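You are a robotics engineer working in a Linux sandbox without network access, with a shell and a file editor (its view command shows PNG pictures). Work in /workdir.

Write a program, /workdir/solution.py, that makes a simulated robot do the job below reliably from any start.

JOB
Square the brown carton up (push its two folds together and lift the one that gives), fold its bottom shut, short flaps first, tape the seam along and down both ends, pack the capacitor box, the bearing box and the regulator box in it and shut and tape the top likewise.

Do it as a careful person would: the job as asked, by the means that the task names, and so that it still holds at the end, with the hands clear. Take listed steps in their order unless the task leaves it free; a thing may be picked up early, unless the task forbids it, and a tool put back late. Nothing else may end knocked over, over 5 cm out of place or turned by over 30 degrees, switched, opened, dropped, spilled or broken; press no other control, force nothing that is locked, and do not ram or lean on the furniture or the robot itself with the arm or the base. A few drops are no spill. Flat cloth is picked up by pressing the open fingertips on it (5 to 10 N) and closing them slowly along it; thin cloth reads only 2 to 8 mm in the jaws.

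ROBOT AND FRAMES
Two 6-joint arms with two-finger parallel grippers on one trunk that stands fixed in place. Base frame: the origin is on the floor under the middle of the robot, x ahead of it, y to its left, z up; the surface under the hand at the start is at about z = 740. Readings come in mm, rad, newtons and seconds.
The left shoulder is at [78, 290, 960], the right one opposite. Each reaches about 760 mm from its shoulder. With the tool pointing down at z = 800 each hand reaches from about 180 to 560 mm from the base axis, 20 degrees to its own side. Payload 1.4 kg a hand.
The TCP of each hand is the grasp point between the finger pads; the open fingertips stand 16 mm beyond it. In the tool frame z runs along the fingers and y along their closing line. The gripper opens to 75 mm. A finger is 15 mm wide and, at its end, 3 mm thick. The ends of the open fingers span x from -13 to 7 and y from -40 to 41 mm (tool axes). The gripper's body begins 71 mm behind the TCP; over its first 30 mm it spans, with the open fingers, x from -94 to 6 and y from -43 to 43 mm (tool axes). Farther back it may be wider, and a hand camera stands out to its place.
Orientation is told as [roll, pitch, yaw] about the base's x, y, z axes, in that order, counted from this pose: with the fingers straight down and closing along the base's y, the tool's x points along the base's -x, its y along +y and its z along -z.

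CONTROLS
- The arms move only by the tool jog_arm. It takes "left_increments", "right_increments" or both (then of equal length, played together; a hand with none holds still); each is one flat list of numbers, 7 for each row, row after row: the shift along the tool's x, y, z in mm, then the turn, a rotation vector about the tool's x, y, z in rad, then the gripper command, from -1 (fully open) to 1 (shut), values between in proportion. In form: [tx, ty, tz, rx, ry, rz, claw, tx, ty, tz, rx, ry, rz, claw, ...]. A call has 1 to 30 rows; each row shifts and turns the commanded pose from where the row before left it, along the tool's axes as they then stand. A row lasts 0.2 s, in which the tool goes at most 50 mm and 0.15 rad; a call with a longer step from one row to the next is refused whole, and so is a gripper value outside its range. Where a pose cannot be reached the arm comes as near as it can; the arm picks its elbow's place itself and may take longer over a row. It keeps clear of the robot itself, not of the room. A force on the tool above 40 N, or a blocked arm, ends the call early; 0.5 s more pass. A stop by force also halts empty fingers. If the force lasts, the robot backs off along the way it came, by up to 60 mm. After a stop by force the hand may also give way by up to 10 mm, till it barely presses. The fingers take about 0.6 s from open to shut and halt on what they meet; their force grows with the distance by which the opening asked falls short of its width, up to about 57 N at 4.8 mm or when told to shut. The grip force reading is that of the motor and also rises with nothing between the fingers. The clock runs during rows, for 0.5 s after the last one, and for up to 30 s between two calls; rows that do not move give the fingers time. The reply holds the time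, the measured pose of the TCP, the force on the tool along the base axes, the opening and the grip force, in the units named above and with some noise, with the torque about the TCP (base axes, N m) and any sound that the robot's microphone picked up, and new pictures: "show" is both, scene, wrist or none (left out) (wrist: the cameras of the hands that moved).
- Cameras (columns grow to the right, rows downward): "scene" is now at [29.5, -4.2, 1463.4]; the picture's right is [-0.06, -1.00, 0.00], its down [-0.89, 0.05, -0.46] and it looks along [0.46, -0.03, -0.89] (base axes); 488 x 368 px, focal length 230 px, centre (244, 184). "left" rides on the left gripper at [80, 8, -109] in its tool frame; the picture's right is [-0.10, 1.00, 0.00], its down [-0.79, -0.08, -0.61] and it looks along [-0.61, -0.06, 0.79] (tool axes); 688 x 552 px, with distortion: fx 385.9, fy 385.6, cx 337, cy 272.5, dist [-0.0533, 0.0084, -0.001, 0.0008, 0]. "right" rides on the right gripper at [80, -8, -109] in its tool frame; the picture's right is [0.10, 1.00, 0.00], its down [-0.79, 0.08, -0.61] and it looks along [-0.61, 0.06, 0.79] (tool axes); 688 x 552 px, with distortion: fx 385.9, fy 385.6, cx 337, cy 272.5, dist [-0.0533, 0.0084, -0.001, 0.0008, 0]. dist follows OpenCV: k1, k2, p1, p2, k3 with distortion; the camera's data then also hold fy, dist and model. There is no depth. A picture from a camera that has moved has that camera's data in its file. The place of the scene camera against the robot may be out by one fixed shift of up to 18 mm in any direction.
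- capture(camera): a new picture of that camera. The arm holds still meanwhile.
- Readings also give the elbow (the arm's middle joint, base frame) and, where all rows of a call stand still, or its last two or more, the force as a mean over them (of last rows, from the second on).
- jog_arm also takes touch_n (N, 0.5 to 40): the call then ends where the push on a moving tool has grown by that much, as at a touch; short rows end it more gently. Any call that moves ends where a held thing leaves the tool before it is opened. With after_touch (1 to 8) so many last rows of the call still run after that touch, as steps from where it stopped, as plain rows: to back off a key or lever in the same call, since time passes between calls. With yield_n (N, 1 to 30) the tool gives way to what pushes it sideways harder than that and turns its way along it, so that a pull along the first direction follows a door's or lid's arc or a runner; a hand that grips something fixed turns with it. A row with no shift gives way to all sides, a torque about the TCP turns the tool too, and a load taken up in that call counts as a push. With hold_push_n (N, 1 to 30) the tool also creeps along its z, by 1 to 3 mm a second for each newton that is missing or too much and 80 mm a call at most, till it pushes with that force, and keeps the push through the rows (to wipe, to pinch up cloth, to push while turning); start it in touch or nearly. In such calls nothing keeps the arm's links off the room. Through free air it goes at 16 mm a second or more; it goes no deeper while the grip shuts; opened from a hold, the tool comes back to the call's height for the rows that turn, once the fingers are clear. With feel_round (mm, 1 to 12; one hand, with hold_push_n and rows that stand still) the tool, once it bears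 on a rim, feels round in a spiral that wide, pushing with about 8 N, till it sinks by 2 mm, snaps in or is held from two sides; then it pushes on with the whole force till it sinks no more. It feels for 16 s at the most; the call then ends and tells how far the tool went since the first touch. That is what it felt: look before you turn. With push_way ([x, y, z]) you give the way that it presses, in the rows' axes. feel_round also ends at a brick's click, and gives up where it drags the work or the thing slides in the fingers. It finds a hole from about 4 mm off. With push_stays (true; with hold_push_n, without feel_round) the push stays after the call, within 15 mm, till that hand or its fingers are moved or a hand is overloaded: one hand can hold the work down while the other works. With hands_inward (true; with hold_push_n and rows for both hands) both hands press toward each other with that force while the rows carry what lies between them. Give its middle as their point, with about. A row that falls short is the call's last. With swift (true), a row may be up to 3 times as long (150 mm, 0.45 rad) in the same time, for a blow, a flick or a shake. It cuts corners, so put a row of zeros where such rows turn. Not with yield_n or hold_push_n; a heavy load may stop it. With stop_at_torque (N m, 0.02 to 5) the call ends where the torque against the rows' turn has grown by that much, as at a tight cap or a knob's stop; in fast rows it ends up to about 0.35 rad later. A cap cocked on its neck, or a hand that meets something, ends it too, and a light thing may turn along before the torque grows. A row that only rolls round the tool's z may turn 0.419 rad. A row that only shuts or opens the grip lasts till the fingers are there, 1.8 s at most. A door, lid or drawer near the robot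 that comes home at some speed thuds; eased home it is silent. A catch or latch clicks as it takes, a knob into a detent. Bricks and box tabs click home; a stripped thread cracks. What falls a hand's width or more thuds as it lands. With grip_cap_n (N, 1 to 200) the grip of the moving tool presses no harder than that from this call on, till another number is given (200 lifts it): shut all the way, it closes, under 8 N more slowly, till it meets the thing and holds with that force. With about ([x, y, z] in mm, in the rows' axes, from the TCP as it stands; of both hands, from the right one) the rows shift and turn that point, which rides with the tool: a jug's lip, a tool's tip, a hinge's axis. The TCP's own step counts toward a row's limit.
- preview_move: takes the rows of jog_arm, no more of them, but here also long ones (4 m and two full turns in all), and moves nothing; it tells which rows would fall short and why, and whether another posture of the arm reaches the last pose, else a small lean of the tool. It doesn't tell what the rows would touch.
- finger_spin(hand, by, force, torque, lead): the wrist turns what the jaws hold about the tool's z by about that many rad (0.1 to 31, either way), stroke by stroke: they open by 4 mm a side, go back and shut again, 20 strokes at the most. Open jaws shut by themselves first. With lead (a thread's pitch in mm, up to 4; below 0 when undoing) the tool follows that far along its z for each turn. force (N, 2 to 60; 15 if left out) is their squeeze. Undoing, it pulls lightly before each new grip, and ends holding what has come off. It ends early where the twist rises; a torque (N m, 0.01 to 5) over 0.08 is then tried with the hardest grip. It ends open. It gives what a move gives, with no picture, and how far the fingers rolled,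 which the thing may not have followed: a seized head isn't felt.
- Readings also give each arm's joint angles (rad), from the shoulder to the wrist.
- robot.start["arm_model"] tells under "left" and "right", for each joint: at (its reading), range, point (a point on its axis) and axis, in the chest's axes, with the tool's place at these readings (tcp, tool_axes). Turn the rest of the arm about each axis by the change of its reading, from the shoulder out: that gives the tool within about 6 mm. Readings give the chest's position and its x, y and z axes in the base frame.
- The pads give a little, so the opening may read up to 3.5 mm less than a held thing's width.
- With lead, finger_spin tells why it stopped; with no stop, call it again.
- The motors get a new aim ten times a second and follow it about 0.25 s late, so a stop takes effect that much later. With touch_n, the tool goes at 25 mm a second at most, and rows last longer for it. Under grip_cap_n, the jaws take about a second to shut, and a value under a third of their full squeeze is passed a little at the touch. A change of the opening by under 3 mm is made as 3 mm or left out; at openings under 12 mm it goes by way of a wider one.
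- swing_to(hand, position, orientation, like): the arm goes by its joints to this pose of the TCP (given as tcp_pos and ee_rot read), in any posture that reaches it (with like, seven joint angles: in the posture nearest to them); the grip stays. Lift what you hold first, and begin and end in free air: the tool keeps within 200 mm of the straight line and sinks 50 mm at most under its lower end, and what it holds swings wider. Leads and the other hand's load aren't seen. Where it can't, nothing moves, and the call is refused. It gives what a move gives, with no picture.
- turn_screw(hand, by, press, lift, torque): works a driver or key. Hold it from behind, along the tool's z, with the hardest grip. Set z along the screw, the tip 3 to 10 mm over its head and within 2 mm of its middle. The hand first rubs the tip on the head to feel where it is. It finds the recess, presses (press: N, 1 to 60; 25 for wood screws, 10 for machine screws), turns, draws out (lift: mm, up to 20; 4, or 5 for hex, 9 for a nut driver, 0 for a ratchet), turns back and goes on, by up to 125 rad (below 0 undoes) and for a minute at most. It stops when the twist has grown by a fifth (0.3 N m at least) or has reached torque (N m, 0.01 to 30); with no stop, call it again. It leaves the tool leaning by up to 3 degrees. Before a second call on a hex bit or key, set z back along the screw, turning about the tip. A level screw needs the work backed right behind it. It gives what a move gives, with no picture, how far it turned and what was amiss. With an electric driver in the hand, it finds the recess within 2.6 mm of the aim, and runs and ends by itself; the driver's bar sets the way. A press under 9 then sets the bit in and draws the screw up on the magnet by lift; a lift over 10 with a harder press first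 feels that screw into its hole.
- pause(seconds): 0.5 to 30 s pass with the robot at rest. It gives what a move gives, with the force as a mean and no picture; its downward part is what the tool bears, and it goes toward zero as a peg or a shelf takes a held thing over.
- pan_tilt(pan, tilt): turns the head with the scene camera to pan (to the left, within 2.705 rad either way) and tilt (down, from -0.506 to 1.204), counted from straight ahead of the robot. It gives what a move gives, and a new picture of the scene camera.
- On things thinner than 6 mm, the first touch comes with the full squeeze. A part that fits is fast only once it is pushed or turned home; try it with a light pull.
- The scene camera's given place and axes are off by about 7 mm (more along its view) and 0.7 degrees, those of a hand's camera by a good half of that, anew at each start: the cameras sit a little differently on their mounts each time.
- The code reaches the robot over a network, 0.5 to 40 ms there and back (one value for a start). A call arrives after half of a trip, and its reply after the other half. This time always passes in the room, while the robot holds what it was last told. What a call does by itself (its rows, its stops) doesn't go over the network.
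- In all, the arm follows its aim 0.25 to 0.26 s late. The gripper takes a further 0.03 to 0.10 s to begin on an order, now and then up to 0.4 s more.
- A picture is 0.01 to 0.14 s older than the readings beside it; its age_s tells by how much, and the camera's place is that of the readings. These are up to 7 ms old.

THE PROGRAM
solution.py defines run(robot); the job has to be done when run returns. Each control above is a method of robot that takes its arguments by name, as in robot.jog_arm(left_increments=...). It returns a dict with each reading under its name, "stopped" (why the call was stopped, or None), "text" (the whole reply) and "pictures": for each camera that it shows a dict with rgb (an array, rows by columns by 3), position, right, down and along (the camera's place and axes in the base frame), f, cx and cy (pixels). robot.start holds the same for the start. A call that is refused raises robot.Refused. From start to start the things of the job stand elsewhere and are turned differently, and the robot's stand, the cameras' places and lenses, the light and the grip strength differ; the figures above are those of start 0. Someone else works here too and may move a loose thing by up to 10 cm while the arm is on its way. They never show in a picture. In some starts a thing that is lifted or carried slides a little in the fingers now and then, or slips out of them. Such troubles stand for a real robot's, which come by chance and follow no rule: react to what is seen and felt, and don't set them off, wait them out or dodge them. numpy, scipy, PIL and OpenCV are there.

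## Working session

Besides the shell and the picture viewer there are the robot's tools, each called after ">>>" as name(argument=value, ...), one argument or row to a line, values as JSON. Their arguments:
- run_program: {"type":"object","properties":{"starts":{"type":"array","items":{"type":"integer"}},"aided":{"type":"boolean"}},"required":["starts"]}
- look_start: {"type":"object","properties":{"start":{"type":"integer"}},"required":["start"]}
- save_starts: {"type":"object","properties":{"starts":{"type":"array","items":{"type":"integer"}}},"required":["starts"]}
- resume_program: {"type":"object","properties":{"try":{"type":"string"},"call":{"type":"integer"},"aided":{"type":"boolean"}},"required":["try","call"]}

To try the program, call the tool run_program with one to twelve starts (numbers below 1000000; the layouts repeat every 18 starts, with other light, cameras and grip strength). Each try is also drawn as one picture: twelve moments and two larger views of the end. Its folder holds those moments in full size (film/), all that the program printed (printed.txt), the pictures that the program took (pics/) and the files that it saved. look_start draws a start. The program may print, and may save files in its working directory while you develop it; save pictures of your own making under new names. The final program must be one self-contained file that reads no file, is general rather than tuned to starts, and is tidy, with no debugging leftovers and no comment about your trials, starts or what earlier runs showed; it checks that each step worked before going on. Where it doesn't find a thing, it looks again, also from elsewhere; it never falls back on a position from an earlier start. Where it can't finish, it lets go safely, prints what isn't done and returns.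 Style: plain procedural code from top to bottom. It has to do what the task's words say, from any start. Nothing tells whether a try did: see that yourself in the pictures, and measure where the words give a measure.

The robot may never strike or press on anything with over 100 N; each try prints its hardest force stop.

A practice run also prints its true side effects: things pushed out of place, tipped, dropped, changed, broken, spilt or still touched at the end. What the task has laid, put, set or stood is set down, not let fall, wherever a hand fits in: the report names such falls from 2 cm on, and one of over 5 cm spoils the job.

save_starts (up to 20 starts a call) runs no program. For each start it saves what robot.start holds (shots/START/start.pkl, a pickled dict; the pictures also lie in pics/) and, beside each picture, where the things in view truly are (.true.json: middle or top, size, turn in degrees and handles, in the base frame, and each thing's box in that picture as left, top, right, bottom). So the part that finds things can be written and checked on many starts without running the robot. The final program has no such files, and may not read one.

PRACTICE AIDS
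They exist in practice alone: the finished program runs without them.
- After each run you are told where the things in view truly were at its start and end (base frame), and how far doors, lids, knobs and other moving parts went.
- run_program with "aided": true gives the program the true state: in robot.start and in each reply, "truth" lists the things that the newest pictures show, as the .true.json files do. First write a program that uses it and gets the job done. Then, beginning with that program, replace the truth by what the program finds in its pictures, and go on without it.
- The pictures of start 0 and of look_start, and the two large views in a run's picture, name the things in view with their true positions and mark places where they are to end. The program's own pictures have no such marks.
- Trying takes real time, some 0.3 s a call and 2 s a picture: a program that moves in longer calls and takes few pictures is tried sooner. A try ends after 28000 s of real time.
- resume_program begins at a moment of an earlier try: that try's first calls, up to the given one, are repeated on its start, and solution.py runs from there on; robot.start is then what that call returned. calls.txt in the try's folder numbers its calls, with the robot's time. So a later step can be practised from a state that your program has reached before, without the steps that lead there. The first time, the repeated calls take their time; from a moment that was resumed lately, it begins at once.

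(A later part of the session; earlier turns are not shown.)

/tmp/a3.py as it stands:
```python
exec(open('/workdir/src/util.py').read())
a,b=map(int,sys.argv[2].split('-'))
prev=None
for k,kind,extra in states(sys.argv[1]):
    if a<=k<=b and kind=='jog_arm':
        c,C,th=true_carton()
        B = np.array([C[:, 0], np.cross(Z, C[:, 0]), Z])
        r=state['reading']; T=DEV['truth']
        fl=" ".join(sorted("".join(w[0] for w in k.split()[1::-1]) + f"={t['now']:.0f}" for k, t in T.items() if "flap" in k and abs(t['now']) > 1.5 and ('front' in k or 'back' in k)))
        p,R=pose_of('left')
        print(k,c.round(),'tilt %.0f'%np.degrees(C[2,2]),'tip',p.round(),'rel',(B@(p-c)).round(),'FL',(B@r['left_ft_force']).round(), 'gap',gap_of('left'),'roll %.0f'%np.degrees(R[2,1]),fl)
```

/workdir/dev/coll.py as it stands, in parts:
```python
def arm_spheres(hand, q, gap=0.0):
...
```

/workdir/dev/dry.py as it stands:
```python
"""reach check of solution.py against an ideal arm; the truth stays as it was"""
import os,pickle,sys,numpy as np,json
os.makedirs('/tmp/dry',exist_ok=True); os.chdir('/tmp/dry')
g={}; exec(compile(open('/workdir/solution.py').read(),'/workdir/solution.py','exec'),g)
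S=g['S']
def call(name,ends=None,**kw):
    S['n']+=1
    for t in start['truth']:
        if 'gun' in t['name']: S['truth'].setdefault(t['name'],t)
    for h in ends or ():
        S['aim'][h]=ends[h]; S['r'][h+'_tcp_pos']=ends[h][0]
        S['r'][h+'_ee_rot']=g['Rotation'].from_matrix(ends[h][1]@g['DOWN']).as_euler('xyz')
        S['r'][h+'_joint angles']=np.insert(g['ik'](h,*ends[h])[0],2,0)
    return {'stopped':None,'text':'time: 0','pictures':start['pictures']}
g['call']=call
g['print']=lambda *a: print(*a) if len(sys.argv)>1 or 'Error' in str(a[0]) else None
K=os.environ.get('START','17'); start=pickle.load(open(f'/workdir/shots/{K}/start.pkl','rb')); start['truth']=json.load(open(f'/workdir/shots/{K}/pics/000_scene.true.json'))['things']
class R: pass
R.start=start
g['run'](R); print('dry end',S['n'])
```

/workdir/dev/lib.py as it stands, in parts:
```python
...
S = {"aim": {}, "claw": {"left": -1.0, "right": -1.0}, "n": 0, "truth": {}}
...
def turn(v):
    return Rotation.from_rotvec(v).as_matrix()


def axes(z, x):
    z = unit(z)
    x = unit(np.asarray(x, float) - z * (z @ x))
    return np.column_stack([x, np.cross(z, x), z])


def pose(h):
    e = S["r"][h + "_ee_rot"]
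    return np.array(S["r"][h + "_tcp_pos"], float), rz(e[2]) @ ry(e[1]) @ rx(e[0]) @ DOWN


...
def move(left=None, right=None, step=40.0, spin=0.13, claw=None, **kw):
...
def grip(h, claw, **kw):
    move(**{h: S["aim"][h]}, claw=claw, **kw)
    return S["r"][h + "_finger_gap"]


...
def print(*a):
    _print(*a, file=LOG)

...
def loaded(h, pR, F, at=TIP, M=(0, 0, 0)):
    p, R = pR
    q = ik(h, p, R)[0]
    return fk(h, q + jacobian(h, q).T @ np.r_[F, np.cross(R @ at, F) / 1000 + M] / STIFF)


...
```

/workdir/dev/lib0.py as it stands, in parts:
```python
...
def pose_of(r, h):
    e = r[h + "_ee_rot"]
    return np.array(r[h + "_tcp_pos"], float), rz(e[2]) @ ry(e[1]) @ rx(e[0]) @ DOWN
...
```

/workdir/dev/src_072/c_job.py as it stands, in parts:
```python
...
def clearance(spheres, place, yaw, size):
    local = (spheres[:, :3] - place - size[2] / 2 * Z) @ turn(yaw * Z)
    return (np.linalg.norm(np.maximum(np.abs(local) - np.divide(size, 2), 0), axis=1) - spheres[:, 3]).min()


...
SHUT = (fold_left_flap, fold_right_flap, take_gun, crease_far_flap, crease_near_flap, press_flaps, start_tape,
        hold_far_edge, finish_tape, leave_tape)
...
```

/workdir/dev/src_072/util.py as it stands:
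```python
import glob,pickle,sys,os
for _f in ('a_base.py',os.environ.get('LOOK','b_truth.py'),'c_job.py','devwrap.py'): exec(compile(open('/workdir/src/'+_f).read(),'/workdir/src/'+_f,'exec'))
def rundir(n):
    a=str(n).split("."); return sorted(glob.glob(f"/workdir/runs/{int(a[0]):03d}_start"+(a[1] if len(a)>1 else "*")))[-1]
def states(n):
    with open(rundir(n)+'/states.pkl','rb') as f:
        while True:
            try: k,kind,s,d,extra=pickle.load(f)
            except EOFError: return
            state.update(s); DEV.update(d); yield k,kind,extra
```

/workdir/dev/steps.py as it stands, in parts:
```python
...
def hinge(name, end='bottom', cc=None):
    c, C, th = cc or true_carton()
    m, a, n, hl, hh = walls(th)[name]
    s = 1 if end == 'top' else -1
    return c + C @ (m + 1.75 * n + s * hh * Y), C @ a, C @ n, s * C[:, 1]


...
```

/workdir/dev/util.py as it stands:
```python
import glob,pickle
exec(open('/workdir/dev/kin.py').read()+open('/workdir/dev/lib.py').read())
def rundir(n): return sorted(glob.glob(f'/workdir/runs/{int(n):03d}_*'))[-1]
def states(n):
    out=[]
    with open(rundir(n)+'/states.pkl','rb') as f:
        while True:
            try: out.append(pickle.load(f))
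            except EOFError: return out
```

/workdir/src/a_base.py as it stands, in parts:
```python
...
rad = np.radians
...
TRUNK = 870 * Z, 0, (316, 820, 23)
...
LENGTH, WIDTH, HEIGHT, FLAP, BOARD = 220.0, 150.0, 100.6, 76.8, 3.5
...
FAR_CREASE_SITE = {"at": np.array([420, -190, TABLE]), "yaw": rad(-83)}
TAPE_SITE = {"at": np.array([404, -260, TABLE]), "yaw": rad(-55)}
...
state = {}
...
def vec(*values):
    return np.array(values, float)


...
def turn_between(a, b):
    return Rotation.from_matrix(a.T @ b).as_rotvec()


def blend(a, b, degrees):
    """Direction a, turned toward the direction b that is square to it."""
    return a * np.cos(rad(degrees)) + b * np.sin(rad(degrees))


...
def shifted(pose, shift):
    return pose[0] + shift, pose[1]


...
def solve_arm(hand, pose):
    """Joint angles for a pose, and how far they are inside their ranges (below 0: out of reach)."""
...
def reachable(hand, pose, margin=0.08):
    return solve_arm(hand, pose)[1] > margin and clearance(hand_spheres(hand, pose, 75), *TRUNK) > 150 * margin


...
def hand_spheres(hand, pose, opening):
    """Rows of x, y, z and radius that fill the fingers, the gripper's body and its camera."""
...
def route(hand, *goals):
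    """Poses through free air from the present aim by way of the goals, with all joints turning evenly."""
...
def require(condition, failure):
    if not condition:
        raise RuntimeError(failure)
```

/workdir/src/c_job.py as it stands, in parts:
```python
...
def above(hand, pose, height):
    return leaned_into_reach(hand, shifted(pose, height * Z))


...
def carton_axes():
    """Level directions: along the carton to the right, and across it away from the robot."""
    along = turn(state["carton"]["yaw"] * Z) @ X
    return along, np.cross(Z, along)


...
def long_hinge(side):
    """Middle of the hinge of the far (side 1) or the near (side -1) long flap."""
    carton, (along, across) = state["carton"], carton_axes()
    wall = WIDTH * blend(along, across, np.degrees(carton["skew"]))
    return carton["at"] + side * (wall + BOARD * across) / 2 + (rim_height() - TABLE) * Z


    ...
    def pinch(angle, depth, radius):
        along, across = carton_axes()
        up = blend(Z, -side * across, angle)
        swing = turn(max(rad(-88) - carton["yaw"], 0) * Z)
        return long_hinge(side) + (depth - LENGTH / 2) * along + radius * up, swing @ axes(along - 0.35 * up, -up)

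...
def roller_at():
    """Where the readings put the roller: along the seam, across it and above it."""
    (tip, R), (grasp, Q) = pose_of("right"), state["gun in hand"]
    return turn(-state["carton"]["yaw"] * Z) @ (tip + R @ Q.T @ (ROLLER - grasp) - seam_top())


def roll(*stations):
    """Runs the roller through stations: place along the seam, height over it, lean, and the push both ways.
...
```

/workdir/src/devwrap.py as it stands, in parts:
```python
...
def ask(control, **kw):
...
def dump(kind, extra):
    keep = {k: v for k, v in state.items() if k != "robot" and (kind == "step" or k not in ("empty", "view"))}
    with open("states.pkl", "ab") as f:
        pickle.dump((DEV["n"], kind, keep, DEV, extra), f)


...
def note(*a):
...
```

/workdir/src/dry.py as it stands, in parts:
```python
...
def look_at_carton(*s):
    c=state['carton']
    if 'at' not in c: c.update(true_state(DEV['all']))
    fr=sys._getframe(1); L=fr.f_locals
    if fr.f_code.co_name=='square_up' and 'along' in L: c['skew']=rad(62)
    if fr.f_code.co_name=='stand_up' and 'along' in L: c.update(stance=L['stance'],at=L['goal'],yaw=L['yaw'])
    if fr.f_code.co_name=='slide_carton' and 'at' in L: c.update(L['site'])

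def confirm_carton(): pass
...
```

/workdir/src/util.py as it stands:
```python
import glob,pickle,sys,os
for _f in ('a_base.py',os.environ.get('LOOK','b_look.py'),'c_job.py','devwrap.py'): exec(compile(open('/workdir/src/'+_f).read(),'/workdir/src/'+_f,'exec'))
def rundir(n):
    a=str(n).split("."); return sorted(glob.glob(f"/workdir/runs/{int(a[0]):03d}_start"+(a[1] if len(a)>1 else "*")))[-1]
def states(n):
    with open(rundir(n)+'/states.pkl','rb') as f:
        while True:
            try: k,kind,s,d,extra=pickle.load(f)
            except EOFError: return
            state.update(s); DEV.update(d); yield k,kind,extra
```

```bash
cd /workdir/src; python3 /tmp/a3.py 88.54 436-464 | cut -c1-130; python3 /tmp/a3.py 88.64 533-540 | cut -c1-130; sed -n '/^def known_carton/,/^def offset_in/p;/^def confirm_carton/,/^def offset_in/p' b_look.py | head -5; sed -n '/^def confirm_carton/,/^def offset_in/p' b_look.py
```

```text
def known_carton():
    carton = state["carton"]
    return carton_shape(carton, (*carton["at"][:2], carton["yaw"], carton["skew"]))


def confirm_carton():
    """With the hands close by, makes sure that the carton is still where it was seen."""
    seen = carton_in(look("scene"))
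    require(seen and np.linalg.norm(seen["at"] - state["carton"]["at"]) < 16, "the carton was moved")


def offset_in(view, hand, thing, shape, limit):Traceback (most recent call last):
  File "/tmp/a3.py", line 4, in <module>
    for k,kind,extra in states(sys.argv[1]):
                        ~~~~~~^^^^^^^^^^^^^
  File "<string>", line 6, in states
FileNotFoundError: [Errno 2] No such file or directory: '/workdir/runs/088_start54/states.pkl'
Traceback (most recent call last):
  File "/tmp/a3.py", line 4, in <module>
    for k,kind,extra in states(sys.argv[1]):
                        ~~~~~~^^^^^^^^^^^^^
  File "<string>", line 6, in states
FileNotFoundError: [Errno 2] No such file or directory: '/workdir/runs/088_start64/states.pkl'
```

```bash
cd /workdir/src; cat dry.py | sed -n '1,80p'; ls -la ../runs/08[6-8]*/states.pkl 2>/dev/null | awk '{print $5,$9}'
```

```text
"""kinematic dry run of solution.py: reach margins, gaps between arms, to the pole, table, leaflet and the carton"""
import os,pickle,sys,json,numpy as np
os.makedirs('/tmp/dry',exist_ok=True); os.chdir('/tmp/dry')
exec(compile(open('/workdir/solution.py').read(),'/workdir/solution.py','exec'))
DEV['dry']=True
def look(*a): return {'place':vec(30,0,1463)}
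def calibrate_head_camera(v): pass
def find_table(v): state['table']=np.float32([[(260,-700)],[(710,-700)],[(710,340)],[(260,340)]])
def carton_in(v,*s,**k): return dict(skew=np.pi/2)
def look_at_carton(*s):
    c=state['carton']
    if 'at' not in c: c.update(true_state(DEV['all']))
    fr=sys._getframe(1); L=fr.f_locals
    if fr.f_code.co_name=='square_up' and 'along' in L: c['skew']=rad(62)
    if fr.f_code.co_name=='stand_up' and 'along' in L: c.update(stance=L['stance'],at=L['goal'],yaw=L['yaw'])
    if fr.f_code.co_name=='slide_carton' and 'at' in L: c.update(L['site'])

def confirm_carton(): pass
def box_in(v,n,*a): return state['boxes'].get(n)
def locate_boxes():
    if 'boxes' not in state: state['boxes']={n:(vec(*DEV['all'][n]['centre'][:2],TABLE),rad(DEV['all'][n]['yaw']),BOXES[n]) for n in BOXES}
def locate_gun(): state.setdefault('gun',(vec(450,-600,769),turn(rad(8)*Z)))
def gun_offset(): return 0*Z
_shift=shift_gun
def shift_gun(p,y): _shift(p,y); state['gun']=p,turn(y*Z)
def displacement(*a): return 0*Z,np.eye(3),1
def tape_shown(): return 1
def feel_far_wall(): return 0
def sight_roller(): pass
K=os.environ.get('START','17'); start=pickle.load(open(f'/workdir/shots/{K}/start.pkl','rb')); start['truth']=json.load(open(f'/workdir/shots/{K}/pics/000_scene.true.json'))['things']
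DEV['all']['red tape gun']={'centre':[450,-600,769],'yaw':8}
worst={}; clock={}
def low(k,v,info=''):
    w=worst.setdefault(DEV['step']+'/'+state.get('carton',{}).get('stance','')[:3],{})
    if v<w.get(k,(1e9,))[0]: w[k]=(v,DEV['n']+1,info)
def require(c,m): pass
_gap=gap_of
class Any(float):
    def __sub__(s,o): return 0.
def gap_of(h): return Any(45.)
class R:
    start=start; t=0; Refused=KeyError
    def jog_arm(s,**kw):
        P={h:state['aim'][h] for h in SIDE}; out={}
        rows={h:np.reshape(kw[h+'_increments'],(-1,7)) for h in SIDE if h+'_increments' in kw}
        n=len(next(iter(rows.values()))); s.t+=.2*n+.5; clock[DEV['step']]=clock.get(DEV['step'],0)+.2*n+.5
        for i in range(n):
            A={}
            for h in SIDE:
                if h in rows:
                    r=rows[h][i]; assert np.linalg.norm(r[:3])<=50 and np.linalg.norm(r[3:6])<=.15 and abs(r[6])<=1,r
                    p,Q=P[h]; Q2=Q@turn(r[3:6]); P[h]=(p-Q@TIP+Q@r[:3]+Q2@TIP,Q2)
                q,m=solve_arm(h,P[h]); low('reach',m*100,h+str(q.round(1))); A[h]=a=arm_spheres(h,q,state['opening'][h])
                low('pole',20+min(clearance(a[10:],vec(0,0,870),0,(316,820,23)),clearance(a[10:],vec(0,0,870),0,(70,70,600))),h)
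                b=a[:-72]; low('table',(b[:,2]-b[:,3]-740).min(),h)
                d=(573+(a[:,2]-740)*.364-a[:,0])*.94-a[:,3]; d=np.maximum(np.maximum(d,a[:,2]-a[:,3]-1005),a[:,1]-a[:,3]-120)
                if K=='17': low('leaf',d.min(),h)
                c=state.get('carton',{})
                if h=='right' and 'gun in hand' in state:
                    G=P[h][1]@GUN_GRASP[1].T; o=P[h][0]-G@GUN_GRASP[0]
                    g=np.array([(33+30*np.cos(t),7.5+30*np.sin(t),z,25) for t in np.arange(8)*np.pi/4 for z in(-8,8)]+[(x,y,z,12) for x,y in((141.5,-50.5),(125,-24),(105,-35)) for z in(-18,18)]+[(x,-17,0,16) for x in(-140,-110,-80)])
                    g=np.c_[o+g[:,:3]@G.T,g[:,3]]
                    d=(573+(g[:,2]-740)*.364-g[:,0])*.94-g[:,3]; d=np.maximum(np.maximum(d,g[:,2]-g[:,3]-1005),-400-g[:,1]-g[:,3]); low('leaf',d.min(),'gun')
                    if DEV['step'][:4]!='tape':
                        low('guncarton',clearance(np.r_[g,a],c['at'],c['yaw'],(227,157,rim_height()-740+77*np.cos(rad(min(c['flaps'].values()))))),h)
                if c.get('stance') in('inverted','upright') and os.environ.get('CARTON'):
                    low('carton',clearance(b,c['at'],c['yaw'],(227,157,rim_height()-740+77*np.cos(rad(min(c['flaps'].values()))))),h)
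            a,b=A['left'],A['right']; d=np.linalg.norm(a[:,None,:3]-b[None,:,:3],axis=2)-a[:,None,3]-b[None,:,3]
            low('arms',d.min(),str(tuple(map(int,np.unravel_index(d.argmin(),d.shape)))))
        for h in SIDE:
            out[h+'_tcp_pos']=P[h][0]-P[h][1]@TIP; out[h+'_ee_rot']=Rotation.from_matrix(P[h][1]@DOWN).as_euler('xyz')
        return dict(out,stopped=None,text='time: 0\nheard: rip',time=s.t)
    def capture(s,**kw): return dict(stopped=None,text='',pictures=start['pictures'])
    pan_tilt=pause=capture
r=R(); run(r)
lim=dict(guncarton=35,reach=5,pole=35,table=12,leaf=25,arms=35,carton=10)
for k,w in worst.items():
    bad={a:(round(v[0]),)+v[1:] for a,v in w.items() if v[0]<lim[a]}
    if bad: print(k,bad)
print('dry end',DEV['n'],'calls',round(r.t),'s', {k:round(v) for k,v in clock.items()} if len(sys.argv)>1 else '')
30685870 ../runs/086_start48/states.pkl
39165763 ../runs/086_start55/states.pkl
31636430 ../runs/086_start57/states.pkl
21908320 ../runs/087_start62/states.pkl
```

```bash
cd /workdir/src; ../l 088.54 | grep -a 'offset carton left\|long flap\|v carton\|pressed' | cut -c1-140; ls ../runs/088_start54/c04[3-5]*; python3 - <<'E'
import cv2,numpy as np,glob
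f=sorted(glob.glob('/workdir/runs/088_start54/c04[3-5]*scene.png'))
ims=[cv2.resize(cv2.imread(x)[90:250,190:350],None,fx=2.2,fy=2.2,interpolation=cv2.INTER_CUBIC) for x in f][:6]
for im,x in zip(ims,f): cv2.putText(im,x[-15:-10],(3,14),0,.5,(255,255,0),1)
ims+= [ims[0]*0]*(-len(ims)%3)
cv2.imwrite('/workdir/pics/s.png',np.vstack([np.hstack(ims[i:i+3]) for i in range(0,len(ims),3)]))
E
```

```text
 v carton 81 [4 -7 1 -8]
 117 offset carton left [-4 1 -5] [1 -4 -3] 0.94 [358 -21]
 154 == fold the far long flap of the bottom t=239 real=297 | w=87 bl=101 [360 -19 867] yaw -91
 165 == fold the near long flap of the bottom t=265 real=355 | w=87 bb=43 bl=95 br=89 tb=2 [417 -192 866] yaw -83
 v carton 177 [10 -2 0 -9]
 180 offset carton left [3 -0 7] [-0 -0 -7] 0.83 [407 -259]
 186 pressed [2.4 -1.6 -1 ] | w=87 bb=90 bf=89 bl=95 br=90 [407 -260 866] yaw -55
 v carton 273 [-39 2 2 -2]
 v carton 295 [10 -7 1 -2]
 297 offset carton left [-1 -1 3] [0 1 -4] 0.72 [353 -11]
 324 offset carton left [-1 -0 3] [1 1 -4] 0.66 [356 -12]
 351 offset carton left [-1 -1 3] [0 2 -4] 0.46 [363 -12]
 398 offset carton left [-5 -1 -2] [2 -4 -4] 0.93 [364 -11]
 426 == fold the far long flap of the top t=637 real=939 | w=87 tl=95 [365 -14 792] yaw -92 cap [-5 -29 -57] -0/3 reg [-3 -24 -5] 5/3
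 437 == fold the near long flap of the top t=664 real=1000 | w=87 tf=42 tl=95 tr=94 [412 -189 792] yaw -85 cap [-5 -29 -57] -0/3 reg [-3 -24
 442 !! the long flap was missed | w=87 tf=42 tl=95 tr=94 [413 -189 792] yaw -85 cap [-5 -29 -57] -0/3 reg [-4 -24 -5] 5/3
../runs/088_start54/c0438_scene.png
../runs/088_start54/c0440_scene.png
../runs/088_start54/c0451_scene.png
../runs/088_start54/c0453_scene.png
```

View /workdir/pics/s.png

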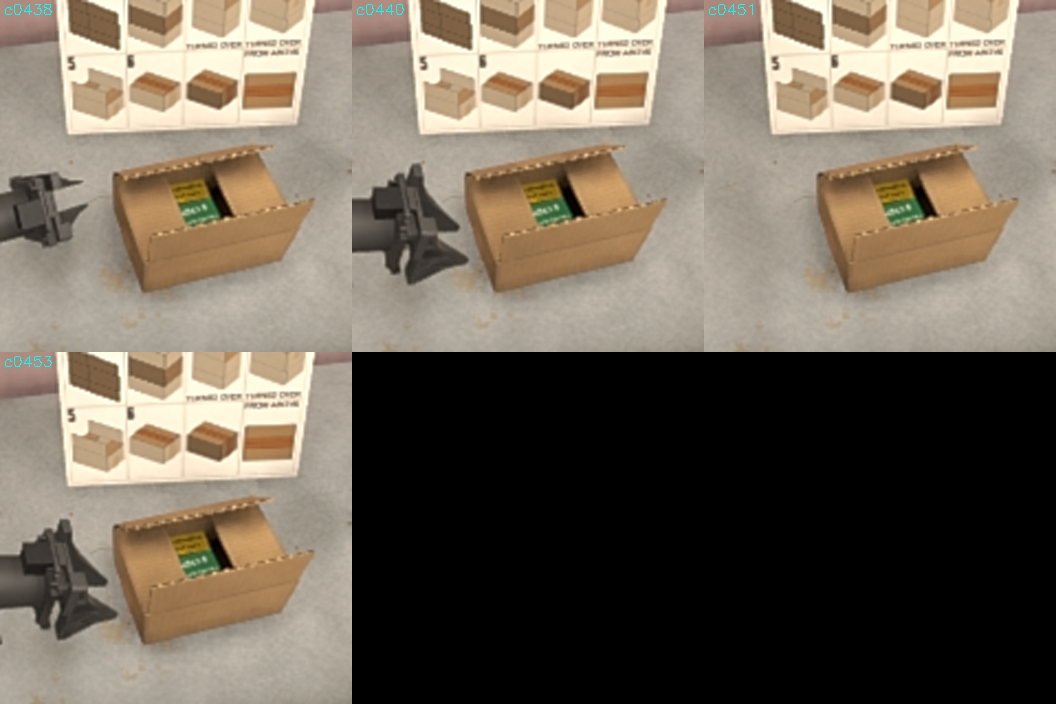

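```bash
cd /workdir/src; sed -i 's/k not in ("empty", "view"))/k not in ("empty", "view", "bare table"))/' devwrap.py; ./sub c_job.py <<'E'
def crease_long_flap(name):
...
    require(carton["flaps"][name], f"the {name} long flap did not fold")
===>
def flap_pinch(side, depth, radius, angle):
    """The left hand at the left end of a long flap that is bent by an angle."""
    along, across = carton_axes()
    up = blend(Z, -side * across, angle)
    swing = turn(max(rad(-88) - state["carton"]["yaw"], 0) * Z)
    return long_hinge(side) + (depth - LENGTH / 2) * along + radius * up, swing @ axes(along - 0.35 * up, -up)


def roll_long_flap(side, pinch):
    """Slides the carton by the pinched flap and rolls that over its hinge, or back up where it does not go down."""
    state["holding"].add("left")
    state["carton"].update(FAR_CREASE_SITE if side > 0 else TAPE_SITE)
    move({"left": [pinch(0)]}, step=20, spin=0.08)
    along = carton_axes()[0]
    move({"left": [loaded("left", pinch(angle), -7 * Z, long_hinge(side) - 30 * along, side * min(angle / 40, 0.35) * along)
                   for angle in (0, 0, 10, 20, 35, 50, 65, 82)]}, step=10, spin=0.1)
    note("rolled", np.degrees(turn_between(pinch(82)[1], pose_of("left")[1])))
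    if np.linalg.norm(turn_between(pinch(82)[1], pose_of("left")[1])) > rad(10):
        move({"left": [pinch(angle) for angle in (50, 25, 0, -25, 0)]}, step=12)
        return 0.0
    ask("pause", seconds=6)
    move({"left": [pinch(65), pinch(43)]}, step=12)
    return 43.0


def crease_long_flap(name):
    """Pinches the left end of a long flap and folds it down, so that it stays leaning over the carton."""
    look_at_carton()
    flaps, side = state["carton"]["flaps"], 1 if name == "far" else -1
    if flaps[name]:
        return
    move({"left": route("left", flap_pinch(side, -40, 100, 0)) + [flap_pinch(side, -30, 60, 0)]}, opening=45)
    confirm_carton()

    # Fingers that miss the flap go deeper; those that butt on the other flap's edge take it nearer to its hinge.
    depth, radius = 19, 58
    for _ in range(3):
        move({"left": [flap_pinch(side, depth, radius, 0)]}, step=20)
        if grip("left", 0, grip_cap_n=200) < 1:
            depth += 13
        else:
            flaps[name] = roll_long_flap(side, partial(flap_pinch, side, depth, radius))
            depth, radius = depth - 6, 48
        grip("left", 30)
        if flaps[name]:
            break
    move({"left": [flap_pinch(side, -27, 60, flaps[name])]})
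    require(flaps[name], f"the {name} long flap did not fold")
=====
    level = roller_at()[2]
    for place in np.linspace(roller_at()[0], -102, 4)[1:]:
...
        if roller_at()[2] < level - 8:
===>
    start, _, level = roller_at()
    for place in np.arange(start - 8, -150, -8):
        heard += roll((place, level, 54, 0, 7))
        if roller_at()[2] < level - 9:
=====
        move({hand: [above(hand, shifted(pose, -30 * pose[1][:, 2]), 50)]})
===>
        back = shifted(pose, -30 * pose[1][:, 2])
        move({hand: [above(hand, back if reachable(hand, back, 0.2) else pose, 50)]})
E
./mk | tail -12; grep -h '' ../runs/088_start5[15]/log.txt | grep -a 'roll \[ *-\(68\|7\|8\|9\|10\)[0-9]*\. .* 54\. ' | sed 's/  */ /g' | cut -c1-120 | head -20
```

```text
clear the work place/lyi {'leaf': (7, 4, 'left')}
square the carton up/lyi {'table': (-13, 30, 'left')}
stand the carton bottom up/lyi {'pole': (-2, 33, 'right')}
fold the near long flap of the bottom/inv {'pole': (23, 132, 'left')}
tape the bottom/inv {'reach': (1, 193, 'right[ 0.3  0.2  3.  -1.5  1.6 -0.8]'), 'pole': (-17, 187, 'right'), 'arms': (-4, 190, '(50, 48)')}
lay the tape gun down after the bottom/inv {'guncarton': (31, 212, 'right')}
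stand the carton upright/lyi {'pole': (15, 227, 'right')}
fold the far long flap of the top/upr {'table': (12, 344, 'left')}
fold the near long flap of the top/upr {'pole': (26, 373, 'left')}
tape the top/upr {'reach': (1, 433, 'right[ 0.2  0.4  2.8 -1.5  1.5 -0.8]'), 'pole': (-18, 412, 'right'), 'table': (-57, 426, 'right'), 'leaf': (-3, 438, 'gun'), 'arms': (6, 422, '(33, 49)')}
slide the carton back after the top/upr {'leaf': (24, 459, 'right')}
dry end 467 calls 841 s 
 290 roll [-68. 1. 54. 0. 7.] [-1. -5. -3.] [ 405. -257.] roller [-66. 6. 10.] lean 52 true [-71. -9. 13.]
 292 roll [-82. 10. 54. 0. 8.] [-1. -3. -3.] heard: rip [ 405. -257.] roller [-75. 6. 9.] lean 53 true [-79. -10. 12.]
 293 roll [-92. 10. 54. 0. 8.] [-1. -1. -3.] [ 405. -257.] roller [-84. 7. 8.] lean 54 true [-88. -7. 12.]
 294 roll [-102. 10. 54. 0. 8.] [-1. 0. -3.] heard: rip [ 405. -257.] roller [-92. 7. 8.] lean 54 true [-96. -8. 13.]
 295 roll [-108. 7. 54. 0. 5.] [-1. 2. -3.] [ 405. -257.] roller [-96. 8. 8.] lean 54 true [-102. -4. 12.]
 553 roll [-68. 3. 54. 0. 7.] [-5. -4. -1.] [ 422. -264.] roller [-71. 8. 10.] lean 52 true [-74. -6. 13.]
 555 roll [-84. 10. 54. 0. 8.] [-5. -2. -1.] heard: rip [ 422. -264.] roller [-84. 5. 9.] lean 53 true [-88. -9. 12.]
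 556 roll [-93. 10. 54. 0. 8.] [-5. 0. -1.] [ 422. -264.] roller [-91. 6. 8.] lean 53 true [-95. -9. 12.]
 557 roll [-102. 10. 54. 0. 8.] [-5. 2. -1.] heard: rip [ 422. -264.] roller [-98. 7. 8.] lean 54 true [-101. -6. 13.]
 558 roll [-108. 8. 54. 0. 5.] [-5. 3. -1.] [ 422. -264.] roller [-104. 10. 8.] lean 53 true [-108. -4. 12.]
 225 roll [-68. 16. 54. 0. 7.] [-1. 1. -1.] [ 408. -257.] roller [-82. -8. 5.] lean 51 true [-65. 1. 14.]
 227 roll [-87. 4. 54. 0. 8.] [-1. 1. -1.] heard: rip [ 408. -258.] roller [-94. -5. 2.] lean 52 true [-77. 2. 12.]
 228 roll [-95. 4. 54. 0. 8.] [-1. 2. -1.] [ 408. -258.] roller [-98. -7. 1.] lean 52 true [-80. 2. 13.]
 229 roll [-102. 4. 54. 0. 8.] [-1. 3. -1.] [ 408. -258.] roller [-103. -8. 1.] lean 53 true [-83. -1. 13.]
 230 roll [-108. 0. 54. 0. 5.] [-1. 3. -1.] [ 408. -258.] roller [-107. -6. 1.] lean 54 true [-89. 4. 13.]
 515 roll [-68. 18. 54. 0. 7.] [-3. 0. -4.] [ 416. -255.] roller [-85. -12. 5.] lean 51 true [-67. -5. 12.]
 517 roll [-90. 5. 54. 0. 8.] [-3. 1. -4.] [ 416. -255.] roller [-94. -10. 1.] lean 53 true [-73. -3. 13.]
 518 roll [-96. 5. 54. 0. 8.] [-3. 2. -4.] heard: rip [ 416. -255.] roller [-98. -11. 1.] lean 53 true [-77. -4. 13.]
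 519 roll [-102. 5. 54. 0. 8.] [-3. 3. -4.] [ 416. -255.] roller [-102. -12. 0.] lean 54 true [-81. -5. 12.]
 520 roll [-108. 1. 54. 0. 5.] [-3. 4. -4.] [ 416. -255.] roller [-104. -10. 1.] lean 55 true [-84. -2. 13.]
```

```bash
cd /workdir/src; ./sub c_job.py <<'E'
np.arange(start - 8, -150, -8):
===>
np.arange(start - 8, -170, -8):
=====
level - 9:
===>
level - 11:
=====
require(-160 < wall < -95
===>
require(-175 < wall < -95
E
python3 - <<'E'
exec(open('/workdir/src/util.py').read())
for stance in('inverted','upright'):
  state['carton']=dict(stance=stance,skew=np.pi/2,flaps=dict(SHUT),**TAPE_SITE)
  for a in((19,58,0),(19,58,-25),(19,58,-15),(-27,60,0),(19,58,43),(-40,60,43),(-27,60,43),(-20,60,43),(19,58,82)):
    p=flap_pinch(-1,*a); S=arm_spheres('left',solve_arm('left',p)[0],30)[10:]
    local=(S[:,:3]-vec(0,0,881.5)); d=np.linalg.norm(np.maximum(abs(local)-(158,410,11.5),0),axis=1)-S[:,3]
    print(stance,a,d.min().round(),S[d.argmin()].round(), reachable('left',shifted(p,-30*p[1][:,2]),.2))
E
```

```text
inverted (19, 58, 0) 50.0 [207. -99. 938.  17.] True
inverted (19, 58, -25) 45.0 [ 199. -104.  940.   17.] True
inverted (19, 58, -15) 47.0 [ 203. -102.  940.   17.] True
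inverted (-27, 60, 0) 35.0 [181. -61. 940.  17.] True
inverted (19, 58, 43) 51.0 [217. -92. 927.  17.] True
inverted (-40, 60, 43) 27.0 [184. -43. 929.  17.] False
inverted (-27, 60, 43) 32.0 [192. -53. 929.  17.] True
inverted (-20, 60, 43) 35.0 [196. -59. 929.  17.] True
inverted (19, 58, 82) 46.0 [218. -91. 912.  17.] True
upright (19, 58, 0) 33.0 [207. -99. 863.  17.] False
upright (19, 58, -25) 20.0 [ 180. -192.  921.   16.] False
upright (19, 58, -15) 28.0 [ 203. -102.  864.   17.] False
upright (-27, 60, 0) 6.0 [181. -61. 865.  17.] False
upright (19, 58, 43) 45.0 [217. -92. 852.  17.] True
upright (-40, 60, 43) 14.0 [184. -43. 854.  17.] False
upright (-27, 60, 43) 21.0 [192. -53. 854.  17.] False
upright (-20, 60, 43) 24.0 [196. -59. 854.  17.] False
upright (19, 58, 82) 52.0 [218. -91. 837.  17.] False
```

```bash
cd /workdir/src; ./sub c_job.py <<'E'
back if reachable(hand, back, 0.2) else pose
===>
back if clearance(hand_spheres(hand, back, 75), *TRUNK) > 30 else pose
=====
[flap_pinch(side, -27, 60, flaps[name])]
===>
[shifted(flap_pinch(side, -27, 60, flaps[name]), 8 * X)]
=====
(50, 25, 0, -25, 0)
===>
(50, 25, 0, -15, 0)
E
./mk | tail -1
```

```text
dry end 467 calls 832 s 
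```

>>> run_program(
  starts=[54,62,63,64,65,66],
  aided=true,
)

```text
start 54: the program ran to its end; ended at 834 s after 553 calls; force stops 0; side effects: none; picture: runs/089_start54/film.png
truly, at the start (base frame, mm): brown carton middle [332.0, -89.0, 742.0], turned -85.0 degrees; capacitor box middle [369.0, 84.0, 758.0], turned -72.0 degrees; brown carton inside top [288.0, -93.0, 818.0], turned -85.0 degrees; bearing box middle [536.0, 183.0, 754.0], turned 44.0 degrees; regulator box middle [416.0, 187.0, 762.0], turned 102.0 degrees; brown carton front bottom flap middle [244.0, -97.0, 742.0], turned to 0.0 degrees (shut 90.0, open 0.0); brown carton left wall middle [329.0, -54.0, 748.0], turned to 2.0 degrees (shut 90.0, open 0.0); brown carton left bottom flap middle [245.0, -62.0, 748.0], turned to 0.0 degrees (shut 90.0, open 0.0); brown carton back wall middle [346.0, -238.0, 751.0], turned to 178.0 degrees (shut 90.0, open 0.0); brown carton back bottom flap middle [257.0, -246.0, 751.0], turned to 0.0 degrees (shut 90.0, open 0.0); brown carton front top flap middle [421.0, -81.0, 742.0], turned to 0.0 degrees (shut 90.0, open 0.0); brown carton left top flap middle [414.0, -46.0, 748.0], turned to 0.0 degrees (shut 90.0, open 0.0); brown carton back top flap middle [434.0, -230.0, 751.0], turned to 0.0 degrees (shut 90.0, open 0.0); red tape gun middle [426.0, -434.0, 769.0], turned 14.0 degrees
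truly, at the end (base frame, mm): brown carton middle [505.0, -67.0, 792.0], turned -89.0 degrees; red tape gun middle [433.0, -431.0, 769.0], turned 10.0 degrees; brown carton left top flap middle [428.0, 3.0, 839.0], turned to 90.8 degrees (shut 90.0, open 0.0)
truly, parts that move: brown carton front bottom flap turns from 90 (shut) to 0 (open) degrees: 0 at the start, -5.6 to 90.4 on the way, 90 at the end; brown carton left wall turns from 90 (shut) to 0 (open) degrees: 2 at the start, 2 to 135 on the way, 87.4 at the end; brown carton left bottom flap turns from 90 (shut) to 0 (open) degrees: 0 at the start, 0 to 172 on the way, 89.8 at the end; brown carton back wall turns from 90 (shut) to 0 (open) degrees: 178 at the start, 45 to 178 on the way, 92.6 at the end; brown carton back bottom flap turns from 90 (shut) to 0 (open) degrees: 0 at the start, -6.2 to 90.3 on the way, 90 at the end; brown carton front top flap turns from 90 (shut) to 0 (open) degrees: 0 at the start, -5.8 to 90.4 on the way, 90.3 at the end; brown carton left top flap turns from 90 (shut) to 0 (open) degrees: 0 at the start, 0 to 172 on the way, 90.8 at the end; brown carton back top flap turns from 90 (shut) to 0 (open) degrees: 0 at the start, -6 to 90.4 on the way, 90.4 at the end

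start 62: the program ran to its end; ended at 828 s after 554 calls; force stops 0; side effects: none; picture: runs/089_start62/film.png
truly, at the start (base frame, mm): brown carton middle [539.0, -193.0, 742.0], turned -103.0 degrees; capacitor box middle [351.0, -29.0, 758.0], turned 142.0 degrees; brown carton inside top [496.0, -183.0, 818.0], turned -103.0 degrees; bearing box middle [372.0, 69.0, 754.0], turned 58.0 degrees; regulator box middle [543.0, 102.0, 762.0], turned -100.0 degrees; brown carton front bottom flap middle [453.0, -173.0, 742.0], turned to 0.0 degrees (shut 90.0, open 0.0); brown carton left bottom flap middle [464.0, -140.0, 748.0], turned to 0.0 degrees (shut 90.0, open 0.0); brown carton back bottom flap middle [418.0, -319.0, 751.0], turned to 0.0 degrees (shut 90.0, open 0.0); brown carton right bottom flap middle [414.0, -354.0, 744.0], turned to -0.0 degrees (shut 90.0, open 0.0); brown carton left wall middle [547.0, -159.0, 748.0], turned to 2.0 degrees (shut 90.0, open 0.0); brown carton back wall middle [505.0, -339.0, 751.0], turned to 178.0 degrees (shut 90.0, open 0.0); brown carton left top flap middle [630.0, -179.0, 748.0], turned to 0.0 degrees (shut 90.0, open 0.0); brown carton front top flap middle [626.0, -214.0, 742.0], turned to 0.0 degrees (shut 90.0, open 0.0); brown carton back top flap middle [591.0, -360.0, 751.0], turned to 0.0 degrees (shut 90.0, open 0.0)
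truly, at the end (base frame, mm): brown carton middle [518.0, -76.0, 792.0], turned -90.0 degrees; regulator box middle [444.0, -87.0, 768.0], turned -91.0 degrees
truly, parts that move: brown carton front bottom flap turns from 90 (shut) to 0 (open) degrees: 0 at the start, -9.2 to 90.3 on the way, 90 at the end; brown carton left bottom flap turns from 90 (shut) to 0 (open) degrees: 0 at the start, 0 to 170.3 on the way, 89.8 at the end; brown carton back bottom flap turns from 90 (shut) to 0 (open) degrees: 0 at the start, -2.8 to 90.2 on the way, 90.1 at the end; brown carton right bottom flap turns from 90 (shut) to 0 (open) degrees: -0 at the start, -0.4 to 172 on the way, 89.7 at the end; brown carton left wall turns from 90 (shut) to 0 (open) degrees: 2 at the start, 2 to 135 on the way, 88.2 at the end; brown carton back wall turns from 90 (shut) to 0 (open) degrees: 178 at the start, 45 to 178 on the way, 91.8 at the end; brown carton left top flap turns from 90 (shut) to 0 (open) degrees: 0 at the start, 0 to 162.7 on the way, 90.8 at the end; brown carton front top flap turns from 90 (shut) to 0 (open) degrees: 0 at the start, -1.2 to 90.3 on the way, 90.2 at the end

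start 63: the program ran to its end; ended at 831 s after 554 calls; force stops 0; side effects: none; picture: runs/089_start63/film.png
truly, at the start (base frame, mm): brown carton middle [476.0, -199.0, 742.0], turned -76.0 degrees; capacitor box middle [268.0, -6.0, 758.0], turned -163.0 degrees; brown carton inside top [433.0, -210.0, 818.0], turned -76.0 degrees; bearing box middle [277.0, -84.0, 754.0], turned -130.0 degrees; regulator box middle [531.0, 12.0, 762.0], turned -88.0 degrees; brown carton left bottom flap middle [385.0, -186.0, 748.0], turned to 0.0 degrees (shut 90.0, open 0.0); brown carton front bottom flap middle [390.0, -221.0, 742.0], turned to 0.0 degrees (shut 90.0, open 0.0); brown carton back bottom flap middle [428.0, -366.0, 751.0], turned to 0.0 degrees (shut 90.0, open 0.0); brown carton left wall middle [467.0, -165.0, 748.0], turned to 2.0 degrees (shut 90.0, open 0.0); brown carton back wall middle [514.0, -344.0, 751.0], turned to 178.0 degrees (shut 90.0, open 0.0); brown carton left top flap middle [550.0, -144.0, 748.0], turned to 0.0 degrees (shut 90.0, open 0.0); brown carton front top flap middle [562.0, -177.0, 742.0], turned to 0.0 degrees (shut 90.0, open 0.0); brown carton back top flap middle [600.0, -322.0, 751.0], turned to 0.0 degrees (shut 90.0, open 0.0)
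truly, at the end (base frame, mm): brown carton middle [515.0, -70.0, 792.0], turned -90.0 degrees; capacitor box middle [495.0, -71.0, 763.0], turned 90.0 degrees; regulator box middle [439.0, -71.0, 766.0], turned -89.0 degrees; red tape gun middle [366.0, -672.0, 769.0], turned 15.0 degrees; brown carton left top flap middle [437.0, 3.0, 834.0], turned to 97.2 degrees (shut 90.0, open 0.0)
truly, parts that move: brown carton left bottom flap turns from 90 (shut) to 0 (open) degrees: 0 at the start, 0 to 172 on the way, 90.1 at the end; brown carton front bottom flap turns from 90 (shut) to 0 (open) degrees: 0 at the start, -6.7 to 90.4 on the way, 90 at the end; brown carton back bottom flap turns from 90 (shut) to 0 (open) degrees: 0 at the start, -4 to 90.4 on the way, 90 at the end; brown carton left wall turns from 90 (shut) to 0 (open) degrees: 2 at the start, 2 to 135 on the way, 89.3 at the end; brown carton back wall turns from 90 (shut) to 0 (open) degrees: 178 at the start, 45 to 178 on the way, 90.7 at the end; brown carton left top flap turns from 90 (shut) to 0 (open) degrees: 0 at the start, -0.1 to 172 on the way, 97.2 at the end; brown carton front top flap turns from 90 (shut) to 0 (open) degrees: 0 at the start, -4.7 to 90.7 on the way, 90.7 at the end; brown carton back top flap turns from 90 (shut) to 0 (open) degrees: 0 at the start, -7.3 to 90.6 on the way, 90.6 at the end

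start 64: the program ran to its end; ended at 812 s after 530 calls; force stops 0; side effects: none; picture: runs/089_start64/film.png
truly, at the start (base frame, mm): brown carton middle [290.0, -125.0, 742.0], turned -90.0 degrees; capacitor box middle [424.0, 26.0, 758.0], turned -12.0 degrees; brown carton inside top [245.0, -125.0, 818.0], turned -90.0 degrees; bearing box middle [283.0, 155.0, 754.0], turned -90.0 degrees; regulator box middle [427.0, 170.0, 762.0], turned -36.0 degrees; brown carton left bottom flap middle [205.0, -90.0, 748.0], turned to 0.0 degrees (shut 90.0, open 0.0); brown carton left wall middle [290.0, -90.0, 748.0], turned to 2.0 degrees (shut 90.0, open 0.0); brown carton front bottom flap middle [201.0, -125.0, 742.0], turned to 0.0 degrees (shut 90.0, open 0.0); brown carton left top flap middle [375.0, -90.0, 748.0], turned to 0.0 degrees (shut 90.0, open 0.0); brown carton front top flap middle [379.0, -125.0, 742.0], turned to 0.0 degrees (shut 90.0, open 0.0); brown carton back wall middle [290.0, -275.0, 751.0], turned to 178.0 degrees (shut 90.0, open 0.0); brown carton back bottom flap middle [201.0, -275.0, 751.0], turned to 0.0 degrees (shut 90.0, open 0.0); brown carton back top flap middle [379.0, -275.0, 751.0], turned to 0.0 degrees (shut 90.0, open 0.0)
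truly, at the end (base frame, mm): regulator box middle [435.0, -78.0, 770.0], turned -94.0 degrees; red tape gun middle [298.0, -563.0, 769.0], turned 14.0 degrees; brown carton left top flap middle [434.0, -3.0, 839.0], turned to 90.0 degrees (shut 90.0, open 0.0)
truly, parts that move: brown carton left bottom flap turns from 90 (shut) to 0 (open) degrees: 0 at the start, 0 to 172 on the way, 89.7 at the end; brown carton left wall turns from 90 (shut) to 0 (open) degrees: 2 at the start, 2 to 135 on the way, 87.4 at the end; brown carton front bottom flap turns from 90 (shut) to 0 (open) degrees: 0 at the start, -10 to 90.4 on the way, 90.2 at the end; brown carton left top flap turns from 90 (shut) to 0 (open) degrees: 0 at the start, 0 to 168.1 on the way, 90 at the end; brown carton front top flap turns from 90 (shut) to 0 (open) degrees: 0 at the start, -1.7 to 90.2 on the way, 90.2 at the end; brown carton back wall turns from 90 (shut) to 0 (open) degrees: 178 at the start, 45 to 178 on the way, 92.6 at the end; brown carton back bottom flap turns from 90 (shut) to 0 (open) degrees: 0 at the start, -3.4 to 90.4 on the way, 90.2 at the end; brown carton back top flap turns from 90 (shut) to 0 (open) degrees: 0 at the start, -8.1 to 90.3 on the way, 90.3 at the end

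start 65: the program ran to its end; ended at 91 s after 55 calls; force stops 0; side effects: pk bearings is still touched; picture: runs/089_start65/film.png
truly, at the start (base frame, mm): brown carton middle [340.0, -143.0, 742.0], turned -88.0 degrees; capacitor box middle [232.0, 101.0, 758.0], turned -39.0 degrees; brown carton inside top [296.0, -145.0, 818.0], turned -88.0 degrees; bearing box middle [504.0, 117.0, 754.0], turned 130.0 degrees; regulator box middle [437.0, 233.0, 762.0], turned -48.0 degrees; brown carton left wall middle [339.0, -108.0, 748.0], turned to 2.0 degrees (shut 90.0, open 0.0); brown carton left bottom flap middle [254.0, -112.0, 748.0], turned to 0.0 degrees (shut 90.0, open 0.0); brown carton front bottom flap middle [251.0, -147.0, 742.0], turned to 0.0 degrees (shut 90.0, open 0.0); brown carton left top flap middle [423.0, -105.0, 748.0], turned to 0.0 degrees (shut 90.0, open 0.0); brown carton front top flap middle [429.0, -140.0, 742.0], turned to 0.0 degrees (shut 90.0, open 0.0); brown carton back wall middle [346.0, -293.0, 751.0], turned to 178.0 degrees (shut 90.0, open 0.0); brown carton back bottom flap middle [258.0, -297.0, 751.0], turned to 0.0 degrees (shut 90.0, open 0.0); brown carton back top flap middle [435.0, -289.0, 751.0], turned to 0.0 degrees (shut 90.0, open 0.0); carton leaflet middle [710.0, -177.0, 873.0], turned -77.0 degrees
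truly, at the end (base frame, mm): capacitor box middle [232.0, 101.0, 758.0], turned -39.0 degrees; brown carton inside top [296.0, -145.0, 818.0], turned -88.0 degrees; bearing box middle [510.0, 117.0, 754.0], turned 136.0 degrees; regulator box middle [275.0, 281.0, 762.0], turned -3.0 degrees; brown carton left top flap middle [423.0, -105.0, 748.0], turned to 0.0 degrees (shut 90.0, open 0.0); brown carton left wall middle [339.0, -108.0, 748.0], turned to 2.0 degrees (shut 90.0, open 0.0); red tape gun middle [367.0, -548.0, 769.0], turned 3.0 degrees; carton leaflet middle [710.0, -177.0, 873.0], turned -77.0 degrees; brown carton back bottom flap middle [258.0, -297.0, 751.0], turned to 0.0 degrees (shut 90.0, open 0.0); brown carton left bottom flap middle [254.0, -112.0, 748.0], turned to 0.0 degrees (shut 90.0, open 0.0); brown carton back wall middle [346.0, -293.0, 751.0], turned to 178.0 degrees (shut 90.0, open 0.0); brown carton front bottom flap middle [251.0, -147.0, 742.0], turned to 0.0 degrees (shut 90.0, open 0.0); brown carton right top flap middle [433.0, -325.0, 744.0], turned to -0.0 degrees (shut 90.0, open 0.0); brown carton back top flap middle [435.0, -289.0, 751.0], turned to 0.0 degrees (shut 90.0, open 0.0)
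truly, parts that move: brown carton left wall turns from 90 (shut) to 0 (open) degrees: 2 at the start, 2 to 2 on the way, 2 at the end; brown carton left bottom flap turns from 90 (shut) to 0 (open) degrees: 0 at the start, 0 to 0 on the way, 0 at the end; brown carton front bottom flap turns from 90 (shut) to 0 (open) degrees: 0 at the start, 0 to 0 on the way, 0 at the end; brown carton left top flap turns from 90 (shut) to 0 (open) degrees: 0 at the start, 0 to 0 on the way, 0 at the end; brown carton front top flap turns from 90 (shut) to 0 (open) degrees: 0 at the start, 0 to 0 on the way, 0 at the end; brown carton back wall turns from 90 (shut) to 0 (open) degrees: 178 at the start, 178 to 178 on the way, 178 at the end; brown carton back bottom flap turns from 90 (shut) to 0 (open) degrees: 0 at the start, 0 to 0 on the way, 0 at the end; brown carton back top flap turns from 90 (shut) to 0 (open) degrees: 0 at the start, 0 to 0 on the way, 0 at the end

start 66: the program ran to its end; ended at 819 s after 547 calls; force stops 0; side effects: none; picture: runs/089_start66/film.png
truly, at the start (base frame, mm): brown carton middle [437.0, -228.0, 742.0], turned -83.0 degrees; capacitor box middle [405.0, -35.0, 758.0], turned -55.0 degrees; brown carton inside top [393.0, -233.0, 818.0], turned -83.0 degrees; bearing box middle [550.0, -30.0, 754.0], turned -40.0 degrees; regulator box middle [605.0, 69.0, 762.0], turned -153.0 degrees; brown carton front bottom flap middle [349.0, -239.0, 742.0], turned to 0.0 degrees (shut 90.0, open 0.0); brown carton left bottom flap middle [349.0, -203.0, 748.0], turned to 0.0 degrees (shut 90.0, open 0.0); brown carton back bottom flap middle [367.0, -387.0, 751.0], turned to 0.0 degrees (shut 90.0, open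 0.0); brown carton left wall middle [433.0, -193.0, 748.0], turned to 2.0 degrees (shut 90.0, open 0.0); brown carton back wall middle [455.0, -377.0, 751.0], turned to 178.0 degrees (shut 90.0, open 0.0); brown carton left top flap middle [517.0, -183.0, 748.0], turned to 0.0 degrees (shut 90.0, open 0.0); brown carton front top flap middle [525.0, -217.0, 742.0], turned to 0.0 degrees (shut 90.0, open 0.0); brown carton back top flap middle [543.0, -366.0, 751.0], turned to 0.0 degrees (shut 90.0, open 0.0)
truly, at the end (base frame, mm): brown carton middle [515.0, -80.0, 792.0], turned -92.0 degrees; regulator box middle [441.0, -84.0, 768.0], turned 86.0 degrees; red tape gun middle [492.0, -636.0, 769.0], turned 6.0 degrees; brown carton right wall middle [435.0, -192.0, 792.0], turned to 87.9 degrees (shut 90.0, open 0.0)
truly, parts that move: brown carton front bottom flap turns from 90 (shut) to 0 (open) degrees: 0 at the start, -9.6 to 90.3 on the way, 90.1 at the end; brown carton left bottom flap turns from 90 (shut) to 0 (open) degrees: 0 at the start, 0 to 166.3 on the way, 89.7 at the end; brown carton back bottom flap turns from 90 (shut) to 0 (open) degrees: 0 at the start, -6.2 to 90.4 on the way, 90.1 at the end; brown carton left wall turns from 90 (shut) to 0 (open) degrees: 2 at the start, 2 to 132.4 on the way, 87.9 at the end; brown carton back wall turns from 90 (shut) to 0 (open) degrees: 178 at the start, 47.6 to 178 on the way, 92.1 at the end; brown carton left top flap turns from 90 (shut) to 0 (open) degrees: 0 at the start, 0 to 165 on the way, 90.9 at the end; brown carton front top flap turns from 90 (shut) to 0 (open) degrees: 0 at the start, -6.3 to 90.4 on the way, 90.4 at the end; brown carton back top flap turns from 90 (shut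) to 0 (open) degrees: 0 at the start, -8.2 to 90.5 on the way, 90.4 at the end
```

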